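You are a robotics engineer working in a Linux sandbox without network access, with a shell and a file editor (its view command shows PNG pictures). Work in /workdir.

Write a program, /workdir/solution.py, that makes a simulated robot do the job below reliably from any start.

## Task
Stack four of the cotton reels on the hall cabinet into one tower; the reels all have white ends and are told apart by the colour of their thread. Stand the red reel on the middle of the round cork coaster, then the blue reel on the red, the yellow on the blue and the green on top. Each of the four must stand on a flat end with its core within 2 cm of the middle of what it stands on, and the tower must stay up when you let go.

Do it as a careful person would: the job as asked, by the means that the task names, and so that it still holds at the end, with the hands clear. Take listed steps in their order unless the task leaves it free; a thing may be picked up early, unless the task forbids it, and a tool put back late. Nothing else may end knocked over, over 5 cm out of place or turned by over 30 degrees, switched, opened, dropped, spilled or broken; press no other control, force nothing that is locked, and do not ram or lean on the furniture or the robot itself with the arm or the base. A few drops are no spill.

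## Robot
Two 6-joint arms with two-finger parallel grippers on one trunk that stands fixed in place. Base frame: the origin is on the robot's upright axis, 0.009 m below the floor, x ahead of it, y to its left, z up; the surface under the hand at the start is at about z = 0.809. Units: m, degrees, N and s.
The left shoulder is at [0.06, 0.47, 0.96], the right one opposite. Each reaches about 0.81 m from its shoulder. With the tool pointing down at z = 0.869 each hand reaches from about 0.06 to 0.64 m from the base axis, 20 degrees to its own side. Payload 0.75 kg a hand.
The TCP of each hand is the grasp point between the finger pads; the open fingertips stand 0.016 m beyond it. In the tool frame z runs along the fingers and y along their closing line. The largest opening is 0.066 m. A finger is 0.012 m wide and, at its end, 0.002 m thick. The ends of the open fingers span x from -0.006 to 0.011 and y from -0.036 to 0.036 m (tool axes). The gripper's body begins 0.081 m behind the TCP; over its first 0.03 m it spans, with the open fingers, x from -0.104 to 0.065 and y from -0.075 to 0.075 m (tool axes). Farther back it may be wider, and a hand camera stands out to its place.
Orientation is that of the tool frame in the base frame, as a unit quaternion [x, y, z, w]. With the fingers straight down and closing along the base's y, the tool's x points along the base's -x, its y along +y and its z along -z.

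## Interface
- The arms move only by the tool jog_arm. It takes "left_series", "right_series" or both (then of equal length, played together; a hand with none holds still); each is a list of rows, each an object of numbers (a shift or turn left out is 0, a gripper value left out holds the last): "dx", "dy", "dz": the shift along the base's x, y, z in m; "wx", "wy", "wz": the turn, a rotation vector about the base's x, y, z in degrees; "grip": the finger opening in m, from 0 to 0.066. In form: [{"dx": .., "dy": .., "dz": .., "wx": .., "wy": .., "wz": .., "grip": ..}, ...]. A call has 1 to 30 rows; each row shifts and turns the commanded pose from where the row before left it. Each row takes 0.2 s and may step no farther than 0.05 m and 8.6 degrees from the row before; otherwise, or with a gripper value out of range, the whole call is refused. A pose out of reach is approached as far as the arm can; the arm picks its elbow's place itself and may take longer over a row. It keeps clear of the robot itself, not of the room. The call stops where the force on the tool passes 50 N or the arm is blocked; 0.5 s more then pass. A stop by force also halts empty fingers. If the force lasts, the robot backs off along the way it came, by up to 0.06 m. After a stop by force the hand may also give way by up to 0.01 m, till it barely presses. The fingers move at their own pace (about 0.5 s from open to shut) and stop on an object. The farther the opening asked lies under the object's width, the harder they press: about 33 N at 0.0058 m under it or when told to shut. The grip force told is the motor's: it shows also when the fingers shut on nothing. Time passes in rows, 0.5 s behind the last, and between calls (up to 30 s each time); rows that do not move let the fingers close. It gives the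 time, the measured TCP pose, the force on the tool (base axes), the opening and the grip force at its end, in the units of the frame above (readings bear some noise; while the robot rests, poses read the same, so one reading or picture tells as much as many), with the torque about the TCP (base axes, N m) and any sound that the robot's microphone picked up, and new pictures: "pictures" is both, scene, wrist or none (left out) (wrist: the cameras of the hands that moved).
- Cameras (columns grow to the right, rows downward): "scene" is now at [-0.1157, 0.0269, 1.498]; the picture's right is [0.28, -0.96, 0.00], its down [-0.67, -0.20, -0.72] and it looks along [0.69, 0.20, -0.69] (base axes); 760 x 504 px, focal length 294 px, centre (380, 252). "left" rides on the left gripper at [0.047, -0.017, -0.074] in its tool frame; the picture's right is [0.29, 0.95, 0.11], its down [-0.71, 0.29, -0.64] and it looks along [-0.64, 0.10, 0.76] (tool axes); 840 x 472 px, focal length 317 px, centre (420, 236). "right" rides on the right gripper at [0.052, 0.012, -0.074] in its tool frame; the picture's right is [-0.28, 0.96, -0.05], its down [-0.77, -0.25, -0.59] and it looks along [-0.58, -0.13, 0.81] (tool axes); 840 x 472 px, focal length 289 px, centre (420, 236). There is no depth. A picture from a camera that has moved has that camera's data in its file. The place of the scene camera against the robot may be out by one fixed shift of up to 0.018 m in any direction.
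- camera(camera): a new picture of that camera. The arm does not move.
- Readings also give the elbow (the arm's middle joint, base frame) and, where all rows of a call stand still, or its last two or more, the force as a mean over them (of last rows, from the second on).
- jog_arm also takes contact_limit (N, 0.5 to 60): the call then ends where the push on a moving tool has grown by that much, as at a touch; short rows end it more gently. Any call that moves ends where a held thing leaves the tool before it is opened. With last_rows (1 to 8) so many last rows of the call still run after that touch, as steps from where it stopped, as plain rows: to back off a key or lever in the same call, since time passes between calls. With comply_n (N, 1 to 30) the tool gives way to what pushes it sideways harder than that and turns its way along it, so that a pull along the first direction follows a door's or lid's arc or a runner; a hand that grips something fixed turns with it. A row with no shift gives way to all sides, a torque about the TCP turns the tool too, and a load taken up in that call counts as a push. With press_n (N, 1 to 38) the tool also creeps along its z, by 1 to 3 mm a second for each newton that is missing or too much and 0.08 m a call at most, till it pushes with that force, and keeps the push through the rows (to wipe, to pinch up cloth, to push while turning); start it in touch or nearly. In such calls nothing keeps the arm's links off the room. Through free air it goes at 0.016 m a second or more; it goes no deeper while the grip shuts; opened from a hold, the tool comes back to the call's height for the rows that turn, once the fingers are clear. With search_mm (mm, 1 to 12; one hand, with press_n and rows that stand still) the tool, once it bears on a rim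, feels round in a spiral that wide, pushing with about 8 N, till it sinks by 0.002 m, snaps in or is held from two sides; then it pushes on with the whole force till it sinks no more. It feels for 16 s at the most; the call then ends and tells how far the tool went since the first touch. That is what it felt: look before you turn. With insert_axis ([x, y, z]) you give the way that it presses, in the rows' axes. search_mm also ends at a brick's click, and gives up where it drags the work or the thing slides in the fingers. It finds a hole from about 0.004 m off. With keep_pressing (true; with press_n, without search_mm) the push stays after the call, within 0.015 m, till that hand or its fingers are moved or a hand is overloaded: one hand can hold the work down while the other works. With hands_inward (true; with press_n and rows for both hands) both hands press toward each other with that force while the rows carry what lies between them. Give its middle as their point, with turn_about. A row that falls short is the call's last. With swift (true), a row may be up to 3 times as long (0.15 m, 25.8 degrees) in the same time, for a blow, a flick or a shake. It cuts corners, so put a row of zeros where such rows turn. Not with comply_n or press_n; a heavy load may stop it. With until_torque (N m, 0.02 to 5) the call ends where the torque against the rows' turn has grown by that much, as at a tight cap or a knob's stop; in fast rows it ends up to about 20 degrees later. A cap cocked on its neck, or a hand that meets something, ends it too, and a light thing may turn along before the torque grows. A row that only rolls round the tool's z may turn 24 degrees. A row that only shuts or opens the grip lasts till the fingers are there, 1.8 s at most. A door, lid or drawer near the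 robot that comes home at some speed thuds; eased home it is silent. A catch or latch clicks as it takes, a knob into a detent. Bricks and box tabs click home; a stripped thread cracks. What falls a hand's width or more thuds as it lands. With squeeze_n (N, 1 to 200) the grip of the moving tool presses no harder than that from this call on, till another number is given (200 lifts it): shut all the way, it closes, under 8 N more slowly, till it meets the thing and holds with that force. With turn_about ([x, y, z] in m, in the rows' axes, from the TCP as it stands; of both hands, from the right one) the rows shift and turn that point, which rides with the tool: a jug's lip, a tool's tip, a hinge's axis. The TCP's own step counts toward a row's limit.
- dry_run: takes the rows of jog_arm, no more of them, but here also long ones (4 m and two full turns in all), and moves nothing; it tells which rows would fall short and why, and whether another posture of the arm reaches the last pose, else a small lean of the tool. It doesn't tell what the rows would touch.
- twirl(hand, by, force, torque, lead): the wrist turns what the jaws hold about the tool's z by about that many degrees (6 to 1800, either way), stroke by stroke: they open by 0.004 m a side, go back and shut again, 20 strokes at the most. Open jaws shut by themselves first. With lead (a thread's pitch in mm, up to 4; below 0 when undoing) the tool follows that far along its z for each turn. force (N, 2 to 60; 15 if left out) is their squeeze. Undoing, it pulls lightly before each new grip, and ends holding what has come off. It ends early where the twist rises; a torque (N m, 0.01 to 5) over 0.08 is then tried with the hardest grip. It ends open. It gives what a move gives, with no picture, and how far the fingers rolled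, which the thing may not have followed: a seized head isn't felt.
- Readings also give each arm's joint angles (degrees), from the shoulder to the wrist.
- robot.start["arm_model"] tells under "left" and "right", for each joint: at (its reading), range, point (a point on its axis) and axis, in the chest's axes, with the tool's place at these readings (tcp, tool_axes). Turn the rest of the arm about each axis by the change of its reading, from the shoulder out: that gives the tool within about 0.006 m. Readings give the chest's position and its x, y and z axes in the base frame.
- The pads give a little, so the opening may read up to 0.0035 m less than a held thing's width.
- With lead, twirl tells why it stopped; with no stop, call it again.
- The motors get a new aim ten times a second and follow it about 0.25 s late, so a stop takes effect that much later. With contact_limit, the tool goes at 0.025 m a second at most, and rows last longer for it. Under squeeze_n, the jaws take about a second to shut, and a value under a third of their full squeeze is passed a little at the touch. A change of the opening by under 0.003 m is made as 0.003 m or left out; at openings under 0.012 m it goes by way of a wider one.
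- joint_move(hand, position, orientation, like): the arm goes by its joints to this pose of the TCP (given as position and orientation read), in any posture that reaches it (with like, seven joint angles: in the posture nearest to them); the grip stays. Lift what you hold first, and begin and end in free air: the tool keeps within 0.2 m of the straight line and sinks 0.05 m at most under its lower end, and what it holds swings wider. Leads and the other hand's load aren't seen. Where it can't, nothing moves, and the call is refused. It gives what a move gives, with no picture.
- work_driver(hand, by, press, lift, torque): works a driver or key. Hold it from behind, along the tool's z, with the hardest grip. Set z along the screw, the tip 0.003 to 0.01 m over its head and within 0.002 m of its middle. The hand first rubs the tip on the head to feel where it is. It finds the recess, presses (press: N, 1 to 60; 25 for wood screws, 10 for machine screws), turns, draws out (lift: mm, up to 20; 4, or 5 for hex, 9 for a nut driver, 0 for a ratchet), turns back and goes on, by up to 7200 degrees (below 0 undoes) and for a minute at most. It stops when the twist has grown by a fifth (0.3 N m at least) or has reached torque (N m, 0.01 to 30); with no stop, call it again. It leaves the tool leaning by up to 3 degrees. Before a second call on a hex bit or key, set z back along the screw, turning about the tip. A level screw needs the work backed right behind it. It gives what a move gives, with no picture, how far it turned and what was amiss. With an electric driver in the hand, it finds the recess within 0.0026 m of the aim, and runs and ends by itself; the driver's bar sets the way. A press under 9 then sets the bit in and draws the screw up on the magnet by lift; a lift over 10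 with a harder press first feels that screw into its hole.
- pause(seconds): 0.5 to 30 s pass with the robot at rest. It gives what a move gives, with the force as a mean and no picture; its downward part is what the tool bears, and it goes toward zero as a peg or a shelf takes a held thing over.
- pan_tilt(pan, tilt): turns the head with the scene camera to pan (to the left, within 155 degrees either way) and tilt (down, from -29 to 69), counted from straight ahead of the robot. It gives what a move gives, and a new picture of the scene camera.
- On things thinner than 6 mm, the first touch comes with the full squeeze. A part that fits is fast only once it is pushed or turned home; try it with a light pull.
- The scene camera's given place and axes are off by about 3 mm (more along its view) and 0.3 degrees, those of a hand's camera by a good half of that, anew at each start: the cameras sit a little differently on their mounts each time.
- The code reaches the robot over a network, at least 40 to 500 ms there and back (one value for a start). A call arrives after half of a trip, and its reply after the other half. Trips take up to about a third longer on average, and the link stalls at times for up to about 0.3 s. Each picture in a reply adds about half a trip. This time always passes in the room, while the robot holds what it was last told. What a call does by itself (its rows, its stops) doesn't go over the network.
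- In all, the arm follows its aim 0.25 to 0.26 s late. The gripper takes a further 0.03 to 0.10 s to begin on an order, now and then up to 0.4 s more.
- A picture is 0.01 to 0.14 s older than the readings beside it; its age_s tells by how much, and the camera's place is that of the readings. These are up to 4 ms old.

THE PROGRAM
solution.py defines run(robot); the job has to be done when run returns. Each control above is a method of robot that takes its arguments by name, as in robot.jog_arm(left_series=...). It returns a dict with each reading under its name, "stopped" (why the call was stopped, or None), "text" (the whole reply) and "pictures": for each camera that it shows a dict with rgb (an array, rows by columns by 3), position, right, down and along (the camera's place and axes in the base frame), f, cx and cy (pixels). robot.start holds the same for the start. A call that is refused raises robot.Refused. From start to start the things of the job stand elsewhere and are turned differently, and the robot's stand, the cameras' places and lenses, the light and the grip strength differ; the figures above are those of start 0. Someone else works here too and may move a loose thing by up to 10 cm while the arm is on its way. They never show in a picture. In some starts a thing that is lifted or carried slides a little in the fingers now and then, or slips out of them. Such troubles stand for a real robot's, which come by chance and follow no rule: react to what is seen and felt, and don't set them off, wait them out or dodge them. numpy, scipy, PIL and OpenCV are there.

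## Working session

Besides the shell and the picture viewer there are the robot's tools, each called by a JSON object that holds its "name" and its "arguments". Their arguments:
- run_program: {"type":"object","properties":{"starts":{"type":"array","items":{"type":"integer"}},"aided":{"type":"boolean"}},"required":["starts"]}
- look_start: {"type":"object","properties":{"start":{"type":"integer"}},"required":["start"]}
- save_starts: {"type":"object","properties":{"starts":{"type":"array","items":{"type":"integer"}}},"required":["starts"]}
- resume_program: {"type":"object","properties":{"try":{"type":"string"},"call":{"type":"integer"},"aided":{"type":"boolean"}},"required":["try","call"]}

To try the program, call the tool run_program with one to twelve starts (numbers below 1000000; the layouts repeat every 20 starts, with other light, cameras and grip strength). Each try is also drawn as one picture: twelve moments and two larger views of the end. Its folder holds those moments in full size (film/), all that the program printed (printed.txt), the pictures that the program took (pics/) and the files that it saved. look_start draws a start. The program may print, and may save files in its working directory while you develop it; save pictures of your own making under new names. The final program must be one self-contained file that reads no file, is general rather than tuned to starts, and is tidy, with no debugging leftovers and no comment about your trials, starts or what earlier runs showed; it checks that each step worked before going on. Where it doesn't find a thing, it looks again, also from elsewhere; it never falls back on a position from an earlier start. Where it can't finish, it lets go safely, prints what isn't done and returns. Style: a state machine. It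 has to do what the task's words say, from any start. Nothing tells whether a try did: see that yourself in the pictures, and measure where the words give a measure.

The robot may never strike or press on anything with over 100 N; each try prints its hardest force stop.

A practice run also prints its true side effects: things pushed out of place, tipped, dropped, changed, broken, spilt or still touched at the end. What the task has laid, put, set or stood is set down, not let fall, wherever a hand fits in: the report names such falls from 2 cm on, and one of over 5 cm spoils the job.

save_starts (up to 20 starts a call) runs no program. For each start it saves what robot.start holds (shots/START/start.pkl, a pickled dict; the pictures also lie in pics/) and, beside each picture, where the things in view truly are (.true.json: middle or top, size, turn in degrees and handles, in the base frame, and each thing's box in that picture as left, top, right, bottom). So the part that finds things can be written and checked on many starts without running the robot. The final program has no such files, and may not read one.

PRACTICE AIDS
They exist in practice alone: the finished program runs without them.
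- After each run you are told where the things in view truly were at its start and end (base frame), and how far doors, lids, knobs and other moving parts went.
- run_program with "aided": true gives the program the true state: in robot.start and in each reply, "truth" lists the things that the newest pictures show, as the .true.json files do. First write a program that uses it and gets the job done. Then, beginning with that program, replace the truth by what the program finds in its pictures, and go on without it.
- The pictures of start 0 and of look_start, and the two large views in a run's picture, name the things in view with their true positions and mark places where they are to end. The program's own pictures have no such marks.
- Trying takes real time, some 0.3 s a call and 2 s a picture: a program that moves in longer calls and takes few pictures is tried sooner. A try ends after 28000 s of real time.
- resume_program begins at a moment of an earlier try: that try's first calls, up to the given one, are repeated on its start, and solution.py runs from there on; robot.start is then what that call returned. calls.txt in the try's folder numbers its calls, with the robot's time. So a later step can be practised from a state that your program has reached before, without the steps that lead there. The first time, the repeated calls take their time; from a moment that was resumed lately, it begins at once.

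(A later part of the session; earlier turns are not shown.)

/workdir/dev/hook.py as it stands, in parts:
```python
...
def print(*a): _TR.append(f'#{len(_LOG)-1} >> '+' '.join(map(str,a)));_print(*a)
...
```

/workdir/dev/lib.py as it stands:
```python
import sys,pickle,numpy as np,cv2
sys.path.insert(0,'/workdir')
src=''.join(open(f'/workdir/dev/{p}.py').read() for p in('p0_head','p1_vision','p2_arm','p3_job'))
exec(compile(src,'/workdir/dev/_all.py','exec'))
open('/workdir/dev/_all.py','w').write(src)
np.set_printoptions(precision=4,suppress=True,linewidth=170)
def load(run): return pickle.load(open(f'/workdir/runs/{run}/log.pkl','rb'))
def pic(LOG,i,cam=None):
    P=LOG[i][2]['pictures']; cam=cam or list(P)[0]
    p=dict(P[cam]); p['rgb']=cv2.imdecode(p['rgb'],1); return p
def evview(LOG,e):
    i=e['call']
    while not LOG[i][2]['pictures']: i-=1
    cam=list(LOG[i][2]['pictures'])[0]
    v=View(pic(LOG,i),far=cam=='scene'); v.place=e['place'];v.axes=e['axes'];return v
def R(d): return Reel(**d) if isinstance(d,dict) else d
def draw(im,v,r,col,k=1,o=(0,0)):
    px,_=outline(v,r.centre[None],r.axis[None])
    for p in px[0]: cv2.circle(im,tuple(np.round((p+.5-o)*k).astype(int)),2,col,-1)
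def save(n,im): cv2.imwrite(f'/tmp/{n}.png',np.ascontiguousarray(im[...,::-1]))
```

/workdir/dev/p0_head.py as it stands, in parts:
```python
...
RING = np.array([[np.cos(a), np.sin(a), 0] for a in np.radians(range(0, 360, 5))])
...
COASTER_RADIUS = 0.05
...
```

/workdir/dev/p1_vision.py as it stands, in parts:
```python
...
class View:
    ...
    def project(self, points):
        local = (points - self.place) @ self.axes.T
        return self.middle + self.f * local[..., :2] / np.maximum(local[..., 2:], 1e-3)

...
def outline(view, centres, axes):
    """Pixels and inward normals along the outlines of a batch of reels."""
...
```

{"name": "run_program", "arguments": {"starts": [7,8,9,10,11,12,13,14,15,16,17,18], "aided": true}}

```text
start 7: the program ran to its end; ended at 248 s after 113 calls; force stops 0; side effects: none; picture: runs/008_start7/film.png
truly, at the start (base frame, m): cotton reel middle [0.384, -0.11, 0.817], turned -85.0 degrees; coaster middle [0.476, 0.043, 0.805], turned -39.0 degrees; cotton reel middle [0.514, -0.062, 0.817], turned 87.0 degrees; cotton reel middle [0.353, 0.095, 0.817], turned 96.0 degrees; cotton reel middle [0.533, 0.172, 0.817], turned 36.0 degrees; cotton reel middle [0.37, 0.263, 0.817], turned 90.0 degrees; meter key middle [0.333, 0.408, 0.811], turned 110.0 degrees; key bowl middle [0.412, -0.262, 0.817], turned 76.0 degrees; paperback middle [0.534, 0.445, 0.882], turned 55.0 degrees; top hall cabinet drawer middle [0.392, 0.043, 0.638], slid to 0.0 (shut 0.0, open 0.208)
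truly, at the end (base frame, m): cotton reel middle [0.475, 0.043, 0.823], turned -71.0 degrees; coaster middle [0.476, 0.043, 0.805], turned -39.0 degrees; cotton reel middle [0.474, 0.042, 0.853], turned 104.0 degrees; cotton reel middle [0.472, 0.043, 0.883], turned 105.0 degrees; cotton reel middle [0.474, 0.041, 0.913], turned 38.0 degrees; cotton reel middle [0.37, 0.263, 0.817], turned 90.0 degrees; meter key middle [0.333, 0.408, 0.811], turned 110.0 degrees; paperback middle [0.534, 0.445, 0.882], turned 55.0 degrees; key bowl middle [0.412, -0.262, 0.817], turned 76.0 degrees; room thermostat dial middle [0.589, -0.407, 1.332], turned to 60.0 degrees (shut 0.0, open 240.0)
truly, parts that move: top hall cabinet drawer slides from 0 (shut) to 208 (open) mm: 0 at the start, 0 to 0 on the way, 0 at the end; room thermostat dial turns from 0 (shut) to 240 (open) degrees: 60 at the start, 60 to 60 on the way, 60 at the end; right hall cabinet door turns from 0 (shut) to 108 (open) degrees: 0 at the start, 0 to 0 on the way, 0 at the end; middle hall cabinet drawer slides from 0 (shut) to 208 (open) mm: 0 at the start, 0 to 0 on the way, 0 at the end
The red reel stands, 3.9 mm from the middle.
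The blue reel stands, 0.5 mm from the middle.
The yellow reel stands, 0.4 mm from the middle.
The green reel stands, 3.2 mm from the middle.
Done: the tower stands on the coaster, red, blue, yellow, green.

start 8: the program ran to its end; ended at 237 s after 109 calls; force stops 0; side effects: none; picture: runs/008_start8/film.png
truly, at the start (base frame, m): cotton reel middle [0.262, -0.085, 0.824], turned -177.0 degrees; coaster middle [0.471, 0.039, 0.811], turned -37.0 degrees; cotton reel middle [0.369, -0.08, 0.824], turned 128.0 degrees; cotton reel middle [0.366, 0.192, 0.824], turned 80.0 degrees; cotton reel middle [0.468, 0.215, 0.824], turned -124.0 degrees; cotton reel middle [0.35, 0.283, 0.824], turned 84.0 degrees; meter key middle [0.307, 0.357, 0.817], turned 81.0 degrees; key bowl middle [0.399, -0.287, 0.823], turned 68.0 degrees; top hall cabinet drawer middle [0.351, 0.062, 0.644], slid to 0.0 (shut 0.0, open 0.208)
truly, at the end (base frame, m): cotton reel middle [0.471, 0.037, 0.829], turned -151.0 degrees; coaster middle [0.471, 0.039, 0.811], turned -37.0 degrees; cotton reel middle [0.468, 0.037, 0.859], turned 142.0 degrees; cotton reel middle [0.468, 0.038, 0.889], turned 88.0 degrees; cotton reel middle [0.467, 0.039, 0.919], turned -138.0 degrees; cotton reel middle [0.35, 0.283, 0.824], turned 84.0 degrees; key bowl middle [0.399, -0.287, 0.823], turned 68.0 degrees; meter key middle [0.307, 0.357, 0.817], turned 81.0 degrees; room thermostat dial middle [0.503, -0.406, 1.338], turned to 60.0 degrees (shut 0.0, open 240.0)
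truly, parts that move: top hall cabinet drawer slides from 0 (shut) to 208 (open) mm: 0 at the start, 0 to 0 on the way, 0 at the end; room thermostat dial turns from 0 (shut) to 240 (open) degrees: 60 at the start, 60 to 60 on the way, 60 at the end; right hall cabinet door turns from 0 (shut) to 108 (open) degrees: 0 at the start, 0 to 0 on the way, 0 at the end
The red reel stands, 2.1 mm from the middle.
The blue reel stands, 2.2 mm from the middle.
The yellow reel stands, 0.8 mm from the middle.
The green reel stands, 0.3 mm from the middle.
Done: the tower stands on the coaster, red, blue, yellow, green.

start 9: the program crashed; ended at 686 s after 286 calls; force stops 0; side effects: none; picture: runs/008_start9/film.png
truly, at the start (base frame, m): cotton reel middle [0.342, -0.1, 0.811], turned 114.0 degrees; coaster middle [0.452, 0.074, 0.799], turned 98.0 degrees; cotton reel middle [0.486, -0.066, 0.811], turned 179.0 degrees; cotton reel middle [0.322, 0.205, 0.811], turned 58.0 degrees; cotton reel middle [0.508, 0.228, 0.811], turned -125.0 degrees; cotton reel middle [0.305, 0.295, 0.811], turned 91.0 degrees; meter key middle [0.297, 0.361, 0.805], turned 85.0 degrees; jar lid middle [0.455, 0.512, 0.887], turned 177.0 degrees; preserve jar middle [0.455, 0.512, 0.838], turned 177.0 degrees; key bowl middle [0.403, -0.275, 0.811], turned 85.0 degrees
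truly, at the end (base frame, m): cotton reel middle [0.451, 0.074, 0.817], turned 133.0 degrees; coaster middle [0.453, 0.073, 0.799], turned 98.0 degrees; cotton reel middle [0.315, 0.04, 0.811], turned 36.0 degrees; cotton reel middle [0.344, 0.169, 0.811], turned 72.0 degrees; cotton reel middle [0.508, 0.228, 0.811], turned -125.0 degrees; cotton reel middle [0.305, 0.295, 0.811], turned 91.0 degrees; meter key middle [0.297, 0.361, 0.805], turned 85.0 degrees; key bowl middle [0.403, -0.275, 0.811], turned 85.0 degrees; jar lid middle [0.455, 0.512, 0.887], turned 177.0 degrees; preserve jar middle [0.455, 0.512, 0.838], turned 177.0 degrees; room thermostat dial middle [0.537, -0.371, 1.326], turned to 60.0 degrees (shut 0.0, open 240.0)
truly, parts that move: room thermostat dial turns from 0 (shut) to 240 (open) degrees: 60 at the start, 60 to 60 on the way, 60 at the end; top hall cabinet drawer slides from 0 (shut) to 208 (open) mm: 0 at the start, 0 to 0 on the way, 0 at the end; right hall cabinet door turns from 0 (shut) to 108 (open) degrees: 0 at the start, 0 to 0 on the way, 0 at the end; middle hall cabinet drawer slides from 0 (shut) to 208 (open) mm: 0 at the start, 0 to 0 on the way, 0 at the end
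The red reel stands, 0.8 mm from the middle.
The blue reel stands, 1.6 mm from the middle.
REFIND: the hand camera does not find the place for the reel
SIGHT: the blue reel is not where the map has it
SIGHT: the blue reel is not where the map has it
PLAN: no clear way to move the blue reel
PLAN: no clear way to move the blue reel
PLAN: no clear way to move the blue reel
PLAN: no clear way to move the blue reel
PLAN: no clear way to move the blue reel
PLAN: no clear way to move the blue reel
PLAN: no clear way to move the blue reel
SIGHT: the blue reel is not where the map has it
PLAN: no clear way to move the blue reel
PLAN: no clear way to move the blue reel
PLAN: no clear way to move the blue reel
PLAN: no clear way to move the blue reel
SIGHT: the blue reel is not where the map has it
SIGHT: the blue reel is not where the map has it
PLAN: no clear way to move the blue reel
PLAN: no clear way to move the blue reel
PLAN: no clear way to move the blue reel
Traceback (most recent call last):
  File "solution.py", line 1301, in run
    try: Job(_Rec(robot)).run()
         ~~~~~~~~~~~~~~~~~~~~^^
  File "solution.py", line 849, in run
    state = getattr(self, state.name.lower())()
  File "solution.py", line 1280, in g
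    r=f(s,*a,**k);_TR.append(f'#{len(_LOG)-1} {name}: {show(s,r)}');return r
                                                       ~~~~^^^^^
  File "solution.py", line 1285, in <lambda>
    _wrap('plan',lambda s,r:f'{r.name} {s.reel.colour} {s.arm.side} {_ps(s.arm,s.move.grasp)} tower {s.move.to_tower} stand {s.move.stand}')
                                                                               ^^^^^^^^^^^^
AttributeError: 'NoneType' object has no attribute 'grasp'

start 10: the program ran to its end; ended at 2685 s after 1286 calls; force stops 0; side effects: none; picture: runs/008_start10/film.png
truly, at the start (base frame, m): cotton reel middle [0.337, -0.052, 0.809], turned -118.0 degrees; coaster middle [0.418, 0.1, 0.797], turned 90.0 degrees; cotton reel middle [0.512, 0.064, 0.809], turned 146.0 degrees; cotton reel middle [0.278, 0.124, 0.809], turned -175.0 degrees; cotton reel middle [0.467, 0.23, 0.809], turned 2.0 degrees; cotton reel middle [0.316, 0.317, 0.809], turned 94.0 degrees; meter key middle [0.269, 0.423, 0.803], turned 163.0 degrees; key bowl middle [0.456, -0.245, 0.809], turned 107.0 degrees; top hall cabinet drawer middle [0.352, 0.099, 0.629], slid to 0.0 (shut 0.0, open 0.208)
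truly, at the end (base frame, m): cotton reel middle [0.382, 0.012, 0.809], turned -103.0 degrees; coaster middle [0.419, 0.099, 0.797], turned 90.0 degrees; cotton reel middle [0.512, 0.064, 0.809], turned 146.0 degrees; cotton reel middle [0.278, 0.124, 0.809], turned -175.0 degrees; cotton reel middle [0.467, 0.23, 0.809], turned 2.0 degrees; cotton reel middle [0.316, 0.317, 0.809], turned 94.0 degrees; meter key middle [0.269, 0.423, 0.803], turned 163.0 degrees; key bowl middle [0.456, -0.245, 0.809], turned 107.0 degrees; room thermostat dial middle [0.578, -0.338, 1.324], turned to 60.0 degrees (shut 0.0, open 240.0)
truly, parts that move: top hall cabinet drawer slides from 0 (shut) to 208 (open) mm: 0 at the start, 0 to 0 on the way, 0 at the end; room thermostat dial turns from 0 (shut) to 240 (open) degrees: 60 at the start, 60 to 60 on the way, 60 at the end; right hall cabinet door turns from 0 (shut) to 108 (open) degrees: 0 at the start, 0 to 0 on the way, 0 at the end
REFIND: the hand camera does not find the place for the reel
REFIND: the hand camera does not find the place for the reel
REFIND: the hand camera does not find the place for the reel
REFIND: the hand camera does not find the place for the reel
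REFIND: the hand camera does not find the place for the reel
REFIND: the hand camera does not find the place for the reel
REFIND: the hand camera does not find the place for the reel
REFIND: the hand camera does not find the place for the reel
REFIND: the hand camera does not find the place for the reel
REFIND: the hand camera does not find the place for the reel
REFIND: the hand camera does not find the place for the reel
REFIND: the hand camera does not find the place for the reel
REFIND: the hand camera does not find the place for the reel
REFIND: the hand camera does not find the place for the reel
REFIND: the hand camera does not find the place for the reel
REFIND: the hand camera does not find the place for the reel
REFIND: the hand camera does not find the place for the reel
REFIND: the hand camera does not find the place for the reel
REFIND: the hand camera does not find the place for the reel
REFIND: the hand camera does not find the place for the reel
Not done: not stacked are red, blue, yellow, green.

start 11: the program ran to its end; ended at 238 s after 114 calls; force stops 0; side effects: none; picture: runs/008_start11/film.png
truly, at the start (base frame, m): cotton reel middle [0.326, -0.163, 0.812], turned -155.0 degrees; coaster middle [0.51, 0.015, 0.8], turned -168.0 degrees; cotton reel middle [0.398, -0.119, 0.812], turned -1.0 degrees; cotton reel middle [0.31, 0.097, 0.812], turned 47.0 degrees; cotton reel middle [0.354, 0.167, 0.812], turned -106.0 degrees; cotton reel middle [0.33, 0.232, 0.812], turned 88.0 degrees; key bowl middle [0.423, -0.294, 0.812], turned 37.0 degrees; meter key middle [0.407, 0.32, 0.806], turned 65.0 degrees; room thermostat dial middle [0.527, -0.445, 1.327], turned to 60.0 degrees (shut 0.0, open 240.0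); top hall cabinet drawer middle [0.345, 0.012, 0.633], slid to 0.0 (shut 0.0, open 0.208)
truly, at the end (base frame, m): cotton reel middle [0.511, 0.017, 0.818], turned -127.0 degrees; coaster middle [0.51, 0.015, 0.8], turned -168.0 degrees; cotton reel middle [0.51, 0.017, 0.848], turned 30.0 degrees; cotton reel middle [0.51, 0.017, 0.878], turned 27.0 degrees; cotton reel middle [0.513, 0.017, 0.908], turned -140.0 degrees; meter key middle [0.407, 0.32, 0.806], turned 65.0 degrees; cotton reel middle [0.33, 0.232, 0.812], turned 88.0 degrees; key bowl middle [0.423, -0.294, 0.812], turned 37.0 degrees; room thermostat dial middle [0.527, -0.445, 1.327], turned to 60.0 degrees (shut 0.0, open 240.0)
truly, parts that move: room thermostat dial turns from 0 (shut) to 240 (open) degrees: 60 at the start, 60 to 60 on the way, 60 at the end; top hall cabinet drawer slides from 0 (shut) to 208 (open) mm: 0 at the start, 0 to 0 on the way, 0 at the end; right hall cabinet door turns from 0 (shut) to 108 (open) degrees: 0 at the start, 0 to 0 on the way, 0 at the end; left hall cabinet door turns from 0 (shut) to 108 (open) degrees: 0 at the start, 0 to 0 on the way, 0 at the end
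The red reel stands, 3.2 mm from the middle.
The blue reel stands, 1.3 mm from the middle.
The yellow reel stands, 1.0 mm from the middle.
The green reel stands, 4.5 mm from the middle.
Done: the tower stands on the coaster, red, blue, yellow, green.

start 12: the program ran to its end; ended at 306 s after 122 calls; force stops 0; side effects: none; picture: runs/008_start12/film.png
truly, at the start (base frame, m): cotton reel middle [0.311, -0.142, 0.811], turned -164.0 degrees; coaster middle [0.443, 0.036, 0.799], turned -61.0 degrees; cotton reel middle [0.453, -0.093, 0.811], turned 5.0 degrees; cotton reel middle [0.338, 0.166, 0.811], turned -99.0 degrees; cotton reel middle [0.442, 0.24, 0.811], turned 24.0 degrees; cotton reel middle [0.35, 0.257, 0.811], turned 87.0 degrees; meter key middle [0.427, 0.372, 0.805], turned 159.0 degrees; key bowl middle [0.436, -0.244, 0.811], turned 65.0 degrees; ale can middle [0.522, 0.429, 0.854], turned -66.0 degrees; top hall cabinet drawer middle [0.36, 0.036, 0.632], slid to 0.0 (shut 0.0, open 0.208)
truly, at the end (base frame, m): cotton reel middle [0.451, 0.022, 0.817], turned -178.0 degrees; coaster middle [0.45, 0.025, 0.799], turned -62.0 degrees; cotton reel middle [0.449, 0.019, 0.847], turned -15.0 degrees; cotton reel middle [0.45, 0.018, 0.877], turned -133.0 degrees; cotton reel middle [0.448, 0.02, 0.907], turned 7.0 degrees; cotton reel middle [0.35, 0.257, 0.811], turned 87.0 degrees; meter key middle [0.427, 0.372, 0.805], turned 159.0 degrees; ale can middle [0.522, 0.429, 0.854], turned -66.0 degrees; key bowl middle [0.436, -0.244, 0.811], turned 65.0 degrees; room thermostat dial middle [0.532, -0.424, 1.326], turned to 60.0 degrees (shut 0.0, open 240.0)
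truly, parts that move: top hall cabinet drawer slides from 0 (shut) to 208 (open) mm: 0 at the start, 0 to 0 on the way, 0 at the end; room thermostat dial turns from 0 (shut) to 240 (open) degrees: 60 at the start, 60 to 60 on the way, 60 at the end; right hall cabinet door turns from 0 (shut) to 108 (open) degrees: 0 at the start, 0 to 0 on the way, 0 at the end; left hall cabinet door turns from 0 (shut) to 108 (open) degrees: 0 at the start, 0 to 0 on the way, 0 at the end
The red reel stands, 0.7 mm from the middle.
The blue reel stands, 3.0 mm from the middle.
The yellow reel stands, 2.0 mm from the middle.
The green reel stands, 4.5 mm from the middle.
Done: the tower stands on the coaster, red, blue, yellow, green.

start 13: the program ran to its end; ended at 275 s after 141 calls; force stops 0; side effects: none; picture: runs/008_start13/film.png
truly, at the start (base frame, m): cotton reel middle [0.314, -0.064, 0.821], turned 47.0 degrees; coaster middle [0.478, 0.085, 0.809], turned 154.0 degrees; cotton reel middle [0.511, -0.036, 0.821], turned 80.0 degrees; cotton reel middle [0.348, 0.111, 0.821], turned 74.0 degrees; cotton reel middle [0.496, 0.289, 0.821], turned -105.0 degrees; key bowl middle [0.42, -0.149, 0.821], turned 115.0 degrees; cotton reel middle [0.358, 0.316, 0.821], turned 93.0 degrees; meter key middle [0.321, 0.404, 0.815], turned 84.0 degrees; ginger beer can middle [0.519, 0.452, 0.863], turned 36.0 degrees; top hall cabinet drawer middle [0.392, 0.098, 0.642], slid to 0.0 (shut 0.0, open 0.208)
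truly, at the end (base frame, m): cotton reel middle [0.478, 0.085, 0.827], turned 69.0 degrees; coaster middle [0.478, 0.085, 0.809], turned 154.0 degrees; cotton reel middle [0.476, 0.084, 0.857], turned 100.0 degrees; cotton reel middle [0.475, 0.084, 0.887], turned 70.0 degrees; cotton reel middle [0.476, 0.084, 0.917], turned -125.0 degrees; cotton reel middle [0.358, 0.316, 0.821], turned 93.0 degrees; meter key middle [0.321, 0.404, 0.815], turned 84.0 degrees; ginger beer can middle [0.519, 0.452, 0.863], turned 36.0 degrees; key bowl middle [0.42, -0.149, 0.821], turned 115.0 degrees; room thermostat dial middle [0.614, -0.341, 1.336], turned to 60.0 degrees (shut 0.0, open 240.0)
truly, parts that move: top hall cabinet drawer slides from 0 (shut) to 208 (open) mm: 0 at the start, 0 to 0 on the way, 0 at the end; room thermostat dial turns from 0 (shut) to 240 (open) degrees: 60 at the start, 60 to 60 on the way, 60 at the end; right hall cabinet door turns from 0 (shut) to 108 (open) degrees: 0 at the start, 0 to 0 on the way, 0 at the end; middle hall cabinet drawer slides from 0 (shut) to 208 (open) mm: 0 at the start, 0 to 0 on the way, 0 at the end
The red reel stands, 1.6 mm from the middle.
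The blue reel stands, 2.4 mm from the middle.
CHECK: what is under the yellow reel cannot be made out
The yellow reel stands, 1.4 mm from the middle.
The green reel stands, 1.6 mm from the middle.
Done: the tower stands on the coaster, red, blue, yellow, green.

start 14: the program ran to its end; ended at 218 s after 108 calls; force stops 0; side effects: none; picture: runs/008_start14/film.png
truly, at the start (base frame, m): cotton reel middle [0.304, -0.115, 0.823], turned -106.0 degrees; coaster middle [0.521, 0.024, 0.81], turned 159.0 degrees; cotton reel middle [0.511, -0.07, 0.823], turned -165.0 degrees; cotton reel middle [0.299, 0.074, 0.823], turned -70.0 degrees; cotton reel middle [0.403, 0.128, 0.823], turned -60.0 degrees; cotton reel middle [0.362, 0.251, 0.823], turned 88.0 degrees; key bowl middle [0.425, -0.341, 0.822], turned 52.0 degrees; meter key middle [0.401, 0.385, 0.816], turned 162.0 degrees; top hall cabinet drawer middle [0.378, 0.03, 0.643], slid to 0.0 (shut 0.0, open 0.208)
truly, at the end (base frame, m): cotton reel middle [0.52, 0.025, 0.828], turned -82.0 degrees; coaster middle [0.521, 0.024, 0.81], turned 159.0 degrees; cotton reel middle [0.52, 0.024, 0.858], turned -159.0 degrees; cotton reel middle [0.518, 0.026, 0.888], turned -71.0 degrees; cotton reel middle [0.521, 0.025, 0.918], turned -77.0 degrees; cotton reel middle [0.362, 0.251, 0.823], turned 88.0 degrees; meter key middle [0.401, 0.385, 0.816], turned 162.0 degrees; key bowl middle [0.425, -0.341, 0.822], turned 52.0 degrees; room thermostat dial middle [0.562, -0.426, 1.338], turned to 60.0 degrees (shut 0.0, open 240.0)
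truly, parts that move: top hall cabinet drawer slides from 0 (shut) to 208 (open) mm: 0 at the start, 0 to 0 on the way, 0 at the end; room thermostat dial turns from 0 (shut) to 240 (open) degrees: 60 at the start, 60 to 60 on the way, 60 at the end; right hall cabinet door turns from 0 (shut) to 108 (open) degrees: 0 at the start, 0 to 0 on the way, 0 at the end
The red reel stands, 1.6 mm from the middle.
The blue reel stands, 1.1 mm from the middle.
The yellow reel stands, 1.1 mm from the middle.
The green reel stands, 4.8 mm from the middle.
Done: the tower stands on the coaster, red, blue, yellow, green.

start 15: the program ran to its end; ended at 556 s after 268 calls; force stops 0; side effects: none; picture: runs/008_start15/film.png
truly, at the start (base frame, m): cotton reel middle [0.341, -0.086, 0.821], turned 80.0 degrees; coaster middle [0.539, 0.042, 0.809], turned -51.0 degrees; cotton reel middle [0.401, 0.032, 0.821], turned 86.0 degrees; cotton reel middle [0.355, 0.175, 0.821], turned 107.0 degrees; cotton reel middle [0.469, 0.243, 0.821], turned 36.0 degrees; cotton reel middle [0.386, 0.271, 0.821], turned 84.0 degrees; meter key middle [0.431, 0.327, 0.815], turned 64.0 degrees; key bowl middle [0.456, -0.288, 0.821], turned 93.0 degrees; ball sleeve middle [0.574, 0.383, 0.874], turned 57.0 degrees; top hall cabinet drawer middle [0.387, 0.05, 0.642], slid to 0.0 (shut 0.0, open 0.208)
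truly, at the end (base frame, m): cotton reel middle [0.542, 0.036, 0.827], turned 105.0 degrees; coaster middle [0.538, 0.043, 0.809], turned -51.0 degrees; cotton reel middle [0.54, 0.036, 0.857], turned 81.0 degrees; cotton reel middle [0.543, 0.035, 0.887], turned 79.0 degrees; cotton reel middle [0.543, 0.034, 0.917], turned -69.0 degrees; cotton reel middle [0.386, 0.271, 0.821], turned 84.0 degrees; meter key middle [0.431, 0.327, 0.815], turned 64.0 degrees; key bowl middle [0.456, -0.288, 0.821], turned 93.0 degrees; ball sleeve middle [0.574, 0.383, 0.874], turned 57.0 degrees; room thermostat dial middle [0.539, -0.418, 1.336], turned to 60.0 degrees (shut 0.0, open 240.0)
truly, parts that move: top hall cabinet drawer slides from 0 (shut) to 208 (open) mm: 0 at the start, 0 to 0 on the way, 0 at the end; room thermostat dial turns from 0 (shut) to 240 (open) degrees: 60 at the start, 60 to 60 on the way, 60 at the end; right hall cabinet door turns from 0 (shut) to 108 (open) degrees: 0 at the start, 0 to 0 on the way, 0 at the end; middle hall cabinet drawer slides from 0 (shut) to 208 (open) mm: 0 at the start, 0 to 0 on the way, 0 at the end; left hall cabinet door turns from 0 (shut) to 108 (open) degrees: 0 at the start, 0 to 0 on the way, 0 at the end
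CHECK: what is under the red reel cannot be made out
CHECK: what is under the red reel cannot be made out
CHECK: what is under the red reel cannot be made out
CHECK: what is under the red reel cannot be made out
The red reel stands, 3.3 mm from the middle.
The blue reel stands, 1.8 mm from the middle.
The yellow reel stands, 4.4 mm from the middle.
The green reel stands, 2.0 mm from the middle.
Done: the tower stands on the coaster, red, blue, yellow, green.

start 16: the program ran to its end; ended at 350 s after 142 calls; force stops 0; side effects: none; picture: runs/008_start16/film.png
truly, at the start (base frame, m): cotton reel middle [0.379, -0.123, 0.81], turned 44.0 degrees; coaster middle [0.493, 0.04, 0.798], turned 89.0 degrees; cotton reel middle [0.535, -0.046, 0.81], turned 136.0 degrees; cotton reel middle [0.364, 0.061, 0.81], turned -72.0 degrees; cotton reel middle [0.454, 0.192, 0.81], turned 128.0 degrees; cotton reel middle [0.421, 0.262, 0.81], turned 89.0 degrees; key bowl middle [0.471, -0.21, 0.81], turned 34.0 degrees; meter key middle [0.408, 0.339, 0.804], turned 110.0 degrees; top hall cabinet drawer middle [0.438, 0.042, 0.631], slid to 0.0 (shut 0.0, open 0.208)
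truly, at the end (base frame, m): cotton reel middle [0.493, 0.039, 0.816], turned 60.0 degrees; coaster middle [0.494, 0.04, 0.798], turned 88.0 degrees; cotton reel middle [0.493, 0.04, 0.846], turned 128.0 degrees; cotton reel middle [0.492, 0.038, 0.876], turned -61.0 degrees; cotton reel middle [0.492, 0.038, 0.906], turned 149.0 degrees; cotton reel middle [0.421, 0.262, 0.81], turned 89.0 degrees; meter key middle [0.408, 0.339, 0.804], turned 110.0 degrees; key bowl middle [0.471, -0.21, 0.81], turned 34.0 degrees; room thermostat dial middle [0.625, -0.413, 1.325], turned to 60.0 degrees (shut 0.0, open 240.0)
truly, parts that move: top hall cabinet drawer slides from 0 (shut) to 208 (open) mm: 0 at the start, 0 to 0 on the way, 0 at the end; room thermostat dial turns from 0 (shut) to 240 (open) degrees: 60 at the start, 60 to 60 on the way, 60 at the end; right hall cabinet door turns from 0 (shut) to 108 (open) degrees: 0 at the start, 0 to 0 on the way, 0 at the end; middle hall cabinet drawer slides from 0 (shut) to 208 (open) mm: 0 at the start, 0 to 0 on the way, 0 at the end; left hall cabinet door turns from 0 (shut) to 108 (open) degrees: 0 at the start, 0 to 0 on the way, 0 at the end
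The red reel stands, 2.1 mm from the middle.
CHECK: the blue reel stands 8 mm off the middle
The blue reel stands, 0.3 mm from the middle.
The yellow reel stands, 2.0 mm from the middle.
The green reel stands, 1.6 mm from the middle.
Done: the tower stands on the coaster, red, blue, yellow, green.

start 17: the program ran to its end; ended at 304 s after 145 calls; force stops 0; side effects: none; picture: runs/008_start17/film.png
truly, at the start (base frame, m): cotton reel middle [0.311, -0.118, 0.82], turned -2.0 degrees; coaster middle [0.453, 0.03, 0.808], turned -130.0 degrees; cotton reel middle [0.389, -0.078, 0.82], turned 64.0 degrees; cotton reel middle [0.337, 0.168, 0.82], turned 94.0 degrees; cotton reel middle [0.43, 0.216, 0.82], turned -123.0 degrees; cotton reel middle [0.332, 0.259, 0.82], turned 92.0 degrees; meter key middle [0.359, 0.418, 0.814], turned 70.0 degrees; key bowl middle [0.445, -0.318, 0.82], turned 111.0 degrees; jar lid middle [0.486, 0.474, 0.896], turned -107.0 degrees; preserve jar middle [0.486, 0.474, 0.847], turned -107.0 degrees; top hall cabinet drawer middle [0.361, 0.04, 0.641], slid to 0.0 (shut 0.0, open 0.208)
truly, at the end (base frame, m): cotton reel middle [0.45, 0.025, 0.826], turned -5.0 degrees; coaster middle [0.452, 0.028, 0.808], turned -130.0 degrees; cotton reel middle [0.447, 0.022, 0.856], turned 64.0 degrees; cotton reel middle [0.448, 0.022, 0.886], turned 107.0 degrees; cotton reel middle [0.447, 0.022, 0.916], turned -139.0 degrees; cotton reel middle [0.332, 0.259, 0.82], turned 92.0 degrees; jar lid middle [0.486, 0.474, 0.896], turned -107.0 degrees; meter key middle [0.359, 0.418, 0.814], turned 70.0 degrees; key bowl middle [0.445, -0.318, 0.82], turned 111.0 degrees; preserve jar middle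 [0.486, 0.474, 0.847], turned -107.0 degrees; room thermostat dial middle [0.573, -0.404, 1.335], turned to 60.0 degrees (shut 0.0, open 240.0)
truly, parts that move: top hall cabinet drawer slides from 0 (shut) to 208 (open) mm: 0 at the start, 0 to 0 on the way, 0 at the end; room thermostat dial turns from 0 (shut) to 240 (open) degrees: 60 at the start, 60 to 60 on the way, 60 at the end; right hall cabinet door turns from 0 (shut) to 108 (open) degrees: 0 at the start, 0 to 0 on the way, 0 at the end
The red reel stands, 1.4 mm from the middle.
The blue reel stands, 1.3 mm from the middle.
CHECK: what is under the yellow reel cannot be made out
The yellow reel stands, 2.3 mm from the middle.
The green reel stands, 0.5 mm from the middle.
Done: the tower stands on the coaster, red, blue, yellow, green.

start 18: the program ran to its end; ended at 220 s after 115 calls; force stops 0; side effects: none; picture: runs/008_start18/film.png
truly, at the start (base frame, m): cotton reel middle [0.309, -0.14, 0.819], turned -78.0 degrees; coaster middle [0.461, -0.015, 0.807], turned -164.0 degrees; cotton reel middle [0.488, -0.127, 0.819], turned -29.0 degrees; cotton reel middle [0.3, 0.087, 0.819], turned -68.0 degrees; cotton reel middle [0.499, 0.122, 0.819], turned -71.0 degrees; cotton reel middle [0.354, 0.204, 0.819], turned 84.0 degrees; meter key middle [0.318, 0.301, 0.813], turned 91.0 degrees; top hall cabinet drawer middle [0.353, -0.017, 0.639], slid to 0.0 (shut 0.0, open 0.208); key bowl middle [0.392, -0.361, 0.819], turned 42.0 degrees; jar lid middle [0.563, 0.404, 0.895], turned -163.0 degrees; preserve jar middle [0.563, 0.404, 0.846], turned -163.0 degrees
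truly, at the end (base frame, m): cotton reel middle [0.46, -0.016, 0.825], turned -87.0 degrees; coaster middle [0.461, -0.015, 0.807], turned -164.0 degrees; cotton reel middle [0.459, -0.017, 0.855], turned -19.0 degrees; cotton reel middle [0.458, -0.018, 0.885], turned -86.0 degrees; cotton reel middle [0.458, -0.019, 0.915], turned -83.0 degrees; meter key middle [0.318, 0.301, 0.813], turned 91.0 degrees; cotton reel middle [0.354, 0.204, 0.819], turned 84.0 degrees; key bowl middle [0.392, -0.361, 0.819], turned 42.0 degrees; jar lid middle [0.563, 0.404, 0.895], turned -163.0 degrees; preserve jar middle [0.563, 0.404, 0.846], turned -163.0 degrees; room thermostat dial middle [0.504, -0.485, 1.334], turned to 60.0 degrees (shut 0.0, open 240.0)
truly, parts that move: top hall cabinet drawer slides from 0 (shut) to 208 (open) mm: 0 at the start, 0 to 0 on the way, 0 at the end; room thermostat dial turns from 0 (shut) to 240 (open) degrees: 60 at the start, 60 to 60 on the way, 60 at the end; right hall cabinet door turns from 0 (shut) to 108 (open) degrees: 0 at the start, 0 to 0 on the way, 0 at the end
The red reel stands, 0.2 mm from the middle.
The blue reel stands, 1.4 mm from the middle.
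The yellow reel stands, 1.0 mm from the middle.
The green reel stands, 2.1 mm from the middle.
Done: the tower stands on the coaster, red, blue, yellow, green.
```

```bash
cd /workdir && grep -n "" runs/008_start9/trace.txt | sed -n '28,95p' | cut -d: -f2- | sed 's/ lean 0.0//g; s/ 815.0//g' | cut -c1-170; echo; sed -n '1,24p' runs/008_start10/trace.txt | sed 's/ lean 0.0//g; s/ 815.0//g'| cut -c1-150
```

```text
#28 see_rest: True miss [0.5 0.6 0.1] err [-2.2 3.8 -4.0] tilt 0
#28 >> The red reel stands, 0.8 mm from the middle.
#31 draw_map: coaster [445.4 63.6 806.0] tower [0.64] blue [479.6 -75.0] s0.66; yellow [316.0 195.5] s0.73; green [501.7 218.6] s0.66
#31 plan: SIGHT blue right pitch 35 swivel 0 open 0.066 cost 0.4 tower True stand True
#33 sight: PLAN blue [488.1 -66.2 806.4] s0.76 offset [8.5 8.8 -8.6] tilt 2.0 err [2.1 -0.2 -4.6] tilt 0
#33 plan: SIGHT blue right pitch 35 swivel 0 open 0.066 cost 0.4 tower True stand True
#34 sight: GRASP blue [486.5 -65.8 806.8] s0.75 offset [6.8 9.3 -8.2] tilt 1.9 err [0.5 0.2 -4.2] tilt 0
#35 see_standing: tool [0.9 3.3 58.4] s0.72 lead 1 err [-1.9 1.9 -2.2] tilt 0
#36 see_standing: tool [5.8 3.6 32.7] s0.77 lean 0.6 lead -1 err [-3.3 2.9 -1.7] tilt 0
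#37 see_standing: tool [5.2 0.6 13.8] s0.77 lean 0.8 lead -0 err [-3.8 3.0 -1.3] tilt 0
#38 see_standing: tool [4.7 0.0 7.6] s0.74 lean 0.8 lead -1 err [-3.9 3.2 -0.9] tilt 0
#39 grasp: LIFT
#40 see_held: tool [4.0 -1.2 14.1] s0.62 lean 8.8 w 0.026 lead 24 err [1.1 4.0 -5.2] tilt 2
#43 see_held: tool [4.1 -1.4 12.8] s0.62 lean 2.6 w 0.026 lead -3 err [0.3 4.4 -4.0] tilt 8
#43 carry: STACK pitch 42 swivel -0 open 0.066 cost 1.4 rest-goal [-1.1 1.7 0.9]
#44 see_held: tool [4.5 -1.2 11.8] s0.61 lean 0.3 w 0.026 lead 2 err [-0.6 3.8 -4.1] tilt 5
#44 see_rest: True miss [2.1 1.7 -15.4] err [-2.5 0.4 -1.5] tilt 0
#45 see_held: tool [4.2 -0.8 11.8] s0.60 lean 0.4 w 0.026 lead 3 err [-0.8 4.3 -3.5] tilt 4
#45 see_rest: True miss [1.2 0.7 -6.6] err [-2.6 1.0 -1.1] tilt 0
#46 see_held: tool [4.5 -1.6 11.3] s0.62 lean 0.7 w 0.026 lead 3 err [-0.0 3.7 -3.2] tilt 4
#46 see_rest: True miss [0.5 0.2 -4.0] err [-2.5 0.9 -1.1] tilt 0
#49 touch_down: lead 1.4
#50 see_held: tool [4.0 -1.4 14.8] s0.65 lean 3.0 w 0.026 lead 1 err [1.1 5.7 -5.1] tilt 5
#50 see_rest: True miss [-2.1 -2.5 3.7] err [-3.0 1.1 -1.4] tilt 0
#50 stack: RELEASE
#53 release: CHECK
#54 see_rest: True miss [0.9 0.2 0.7] err [-0.8 -1.8 -2.2] tilt 0
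#54 >> The blue reel stands, 1.6 mm from the middle.
#57 draw_map: coaster [445.4 63.4 806.0] tower [0.59, 0.56] yellow [314.8 196.2] s0.71; green [501.7 218.6] s0.66
#57 plan: SIGHT yellow left pitch 25 swivel -45 open 0.066 cost 1.3 tower True stand True
#59 sight: GRASP yellow [313.4 208.1 806.1] s0.74 offset [-1.3 12.0 -8.9] tilt 2.4 err [-8.6 3.1 -4.9] tilt 0
#60 see_standing: tool [2.1 5.3 61.6] s0.73 lead -7 err [-5.2 2.6 -2.9] tilt 0
#61 see_standing: tool [1.5 -0.1 32.7] s0.89 lean 0.1 lead -7 err [-4.6 2.0 -1.8] tilt 0
#62 see_standing: tool [2.7 -0.4 15.6] s0.91 lean 0.4 lead -7 err [-3.9 1.8 -1.2] tilt 0
#63 see_standing: tool [4.1 0.4 7.8] s0.90 lean 0.3 lead -7 err [-3.8 1.6 -1.0] tilt 0
#64 grasp: LIFT
#65 see_held: tool [5.2 0.4 6.5] s0.74 lean 1.6 w 0.0257 lead 6 err [-1.5 4.6 -2.1] tilt 1
#68 see_held: tool [5.2 0.5 7.0] s0.64 lean 0.1 w 0.0257 lead -8 err [2.8 5.7 -2.8] tilt 2
#68 carry: STACK pitch 25 swivel 0 open 0.066 cost 0.5 rest-goal [11.1 0.2 4.2]
#69 see_held: tool [5.1 0.5 7.3] s0.66 lean 0.4 w 0.0257 lead -4 err [2.6 5.2 -1.8] tilt 2
#69 see_rest: True miss [9.7 -3.1 -27.2] err [7.3 1.0 -10.0] tilt 0
#70 see_held: tool [5.2 0.5 7.2] s0.66 lean 0.8 w 0.0257 lead -3 err [3.0 4.2 -1.6] tilt 3
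#70 see_rest: True miss [1.8 -0.7 -12.0] err [6.8 1.5 -10.6] tilt 0
#71 see_held: tool [5.2 0.5 7.1] s0.67 lean 0.4 w 0.0257 lead -6 err [2.3 4.9 -2.3] tilt 2
#71 see_rest: True miss [-0.8 0.1 -7.6] err [6.5 1.0 -9.9] tilt 2
#72 see_held: tool [5.2 0.5 7.2] s0.67 lean 0.2 w 0.0257 lead -10 err [2.8 4.4 -2.3] tilt 2
#72 see_rest: True miss [-2.0 1.7 -7.5] err [6.8 2.0 -9.7] tilt 2
#73 see_held: tool [5.0 0.5 7.0] s0.67 lean 0.5 w 0.0257 lead -12 err [2.9 4.2 -2.4] tilt 2
#73 see_rest: True miss [-2.6 2.0 -6.6] err [6.3 2.1 -9.0] tilt 2
#74 see_held: tool [5.0 0.3 7.1] s0.65 lean 0.9 w 0.0257 lead -12 err [2.0 4.6 -2.6] tilt 1
#74 see_rest: True miss [-2.4 1.6 -6.8] err [6.6 1.2 -9.4] tilt 1
#75 see_held: tool [5.0 0.4 7.2] s0.65 lean 1.7 w 0.0257 lead -12 err [2.2 4.2 -1.8] tilt 0
#75 see_rest: True miss [-1.9 1.5 -7.1] err [6.3 1.6 -9.9] tilt 0
#76 see_held: tool [5.1 0.5 7.1] s0.66 lean 2.3 w 0.0257 lead -12 err [2.4 4.8 -2.8] tilt 0
#76 see_rest: True miss [-1.5 1.1 -7.5] err [6.9 1.9 -10.3] tilt 0
#77 see_held: tool [5.0 0.6 7.0] s0.66 lean 2.6 w 0.0257 lead -12 err [2.7 4.4 -2.5] tilt 1
#77 see_rest: True miss [-1.1 0.6 -8.0] err [6.6 1.0 -10.6] tilt 1
#78 see_held: tool [5.1 0.5 7.0] s0.65 lean 3.0 w 0.0257 lead -12 err [2.3 4.8 -2.5] tilt 1
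#78 see_rest: True miss [-0.8 0.4 -8.2] err [6.5 1.1 -10.7] tilt 1
#81 see_held: tool [5.0 0.3 6.8] s0.65 lean 1.9 w 0.0257 lead -0 err [1.8 4.2 -2.0] tilt 1
#81 see_rest: False miss [-1.3 3.9 -27.7] err [5.5 -0.9 19.3] tilt 0
#81 stack: REFIND
#85 draw_map: coaster [446.1 63.5 806.0] tower [0.65] blue [308.0 29.4] s0.68 lean 90.0; yellow [266.5 342.0] s0.39; green [501.7 218.6] s0.56
#85 refind: REFIND
#89 draw_map: coaster [446.4 63.5 806.0] tower [0.65] blue [308.5 30.6] s0.61 lean 90.0; yellow [202.5 520.3] s0.42 lean 90.0; green [502.1 216.9] s0.54
#89 refind: REFIND
#93 draw_map: coaster [445.6 63.4 806.0] tower [0.67] blue [307.1 29.9] s0.69 lean 90.0; yellow [201.1 505.3] s0.34 lean 90.0; green [501.5 218.7] s0.59
#93 refind: REFIND

#3 draw_map: coaster [418.3 86.4 806.0] tower [] red [338.8 -65.3] s0.70; blue [513.9 50.1] s0.68; yellow [278.9 110.5] s0.67; green [470.3 217.1] s0.
#3 plan: SIGHT red left pitch 25 swivel 0 open 0.066 cost 0.0 tower True stand True
#5 sight: GRASP red [335.7 -57.9 806.1] s0.77 offset [-3.1 7.4 -8.9] tilt 3.0 err [-1.3 -5.9 -2.9] tilt 0
#6 see_standing: tool [0.4 -0.5 61.6] s0.83 lead 1 err [-0.6 -6.8 -1.2] tilt 0
#7 see_standing: tool [2.9 0.3 31.2] s0.93 lean 0.4 lead 2 err [-0.4 -7.1 -0.5] tilt 0
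#8 see_standing: tool [2.9 -0.3 15.1] s0.93 lean 0.6 lead 1 err [-0.6 -6.8 -0.4] tilt 0
#9 see_standing: tool [3.6 -0.8 9.0] s0.93 lean 0.8 lead 1 err [-0.8 -7.0 -0.4] tilt 0
#10 grasp: LIFT
#11 see_held: tool [5.2 0.4 8.4] s0.78 lean 3.4 w 0.0256 lead 27 err [-1.0 -7.2 -0.3] tilt 2
#14 see_held: tool [5.0 0.8 8.7] s0.73 lean 0.7 w 0.0256 lead 3 err [1.5 -6.3 1.1] tilt 2
#14 see_rest: True miss [15.2 -10.4 -48.5] err [-1.3 -0.7 3.6] tilt 0
#14 carry: STACK pitch 27 swivel 0 open 0.066 cost 0.0 rest-goal [1.5 5.5 6.4]
#15 see_held: tool [5.3 1.0 8.9] s0.75 lean 0.8 w 0.0256 lead -2 err [1.8 -5.1 0.9] tilt 2
#15 see_rest: True miss [2.7 -3.2 -23.0] err [-0.5 -1.4 3.9] tilt 0
#16 see_held: tool [5.1 0.8 9.2] s0.78 lean 0.5 w 0.0256 lead -1 err [2.1 -5.7 0.5] tilt 1
#16 see_rest: True miss [-0.0 -1.7 -10.6] err [0.1 -2.4 2.9] tilt 0
#17 see_held: tool [5.2 0.7 8.8] s0.78 lean 0.5 w 0.0256 lead -1 err [1.6 -5.2 1.0] tilt 1
#17 see_rest: False miss [-0.6 -1.3 -5.1] err [0.1 -2.4 2.9] tilt 0
#17 stack: REFIND
#21 draw_map: coaster [418.2 86.4 806.0] tower [] red [270.2 417.8] s0.30 lean 90.0; blue [514.7 51.0] s0.67; yellow [278.9 110.3] s0.67; green [469.0
#21 refind: CARRY
#24 see_held: tool [5.3 0.7 8.8] s0.73 lean 0.3 w 0.0256 lead -5 err [1.5 -5.4 0.9] tilt 1
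#24 see_rest: True miss [16.4 -10.1 -48.0] err [-1.1 -0.6 3.9] tilt 0
#24 carry: STACK pitch 27 swivel 0 open 0.066 cost 0.0 rest-goal [1.7 5.7 6.8]
```

```bash
cd /workdir && cat >> dev/lib.py <<'E'
def show(run,c,size=150,k=2,fns=('fit_reel','search_reel'),full=False):
    LOG,EV=load(run) if isinstance(run,str) else run
    es=[e for e in EV if e['call']==c and e['by']!='search_reel'];v=evview(LOG,es[0]);im=pic(LOG,c)['rgb']
    rs=[R(e['r']) for e in es if e['fn'] in fns and e['r']]
    if full: o=np.zeros(2,int);k=1;im=im.copy()
    else:
        o=np.clip(np.mean([v.project(r.centre) for r in rs],0)-size/2,0,[840-size,472-size]).astype(int)
        im=cv2.resize(im[o[1]:o[1]+size,o[0]:o[0]+size],None,fx=k,fy=k,interpolation=cv2.INTER_CUBIC)
        im=(255*(im/255.)**.65).astype(np.uint8)
    for e in es:
        v.place,v.axes=e['place'],e['axes']
        if e['fn']=='find_coaster':
            p=e['r'] if e['r'] is not None else e['a'][0]
            for q in v.project(p+COASTER_RADIUS*RING): cv2.circle(im,tuple(np.round((q+.5-o)*k).astype(int)),1,(0,255,0) if e['r'] is not None else (255,0,0),-1)
        elif e['r']:
            r=R(e['r'])
            for q in outline(v,r.centre[None],r.axis[None])[0][0]: cv2.circle(im,tuple(np.round((q+.5-o)*k).astype(int)),1,(255,0,255),-1)
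    return im
E
grep -B3 ">> CHECK" runs/008_start{13,15,16,17}/trace.txt | grep -v "release:\|stack:" | cut -c10-120 | head -16
cat > /tmp/a.py <<'E'
import sys;sys.path.insert(0,'/workdir/dev')
from lib import *
a=load('008_start9');print(a[0][68][2]['truth'][0])
r1=np.hstack([show(a,c,210) for c in (40,50,68,69)])
r2=np.hstack([show('008_start10',17,full=True),show('008_start15',30,full=True)])
save('a',np.vstack([r1,r2]))
E
grep ">> CHECK" runs/008_start15/trace.txt | head -1; n=$(grep ">> CHECK" runs/008_start15/trace.txt | head -1 | cut -d' ' -f1 | tr -d '#'); sed -i "s/,30,full/,$n,full/" /tmp/a.py; python /tmp/a.py
```

```text
start13/trace.txt-#84 see_rest: False miss [0.0 0.0 0.0] err [-1.8 3.7 2.7] tilt 0
start13/trace.txt:#84 >> CHECK: what is under the yellow reel cannot be made out

start15/trace.txt-#29 see_rest: False miss [0.0 0.0 0.0] err [-5.2 -5.3 -1.8] tilt 0
start15/trace.txt:#29 >> CHECK: what is under the red reel cannot be made out

start15/trace.txt-#63 see_rest: False miss [0.0 0.0 0.0] err [-1.1 -8.3 -1.5] tilt 0
start15/trace.txt:#63 >> CHECK: what is under the red reel cannot be made out

start15/trace.txt-#93 see_rest: False miss [0.0 0.0 0.0] err [-3.8 -7.7 -1.6] tilt 0
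start15/trace.txt:#93 >> CHECK: what is under the red reel cannot be made out

start15/trace.txt-#129 see_rest: False miss [0.0 0.0 0.0] err [-4.2 -6.6 -1.7] tilt 0
start15/trace.txt:#129 >> CHECK: what is under the red reel cannot be made out

start16/trace.txt-#53 see_rest: True miss [4.4 0.9 3.6] err [-13.2 5.1 3.1] tilt 0
#29 >> CHECK: what is under the red reel cannot be made out
{'name': 'cotton reel', 'centre': [0.452, 0.074, 0.817], 'size': [0.03, 0.03, 0.03], 'yaw': 133.0, 'tilt': 0, 'foot_top_z': [0.802, 0.832]}
```

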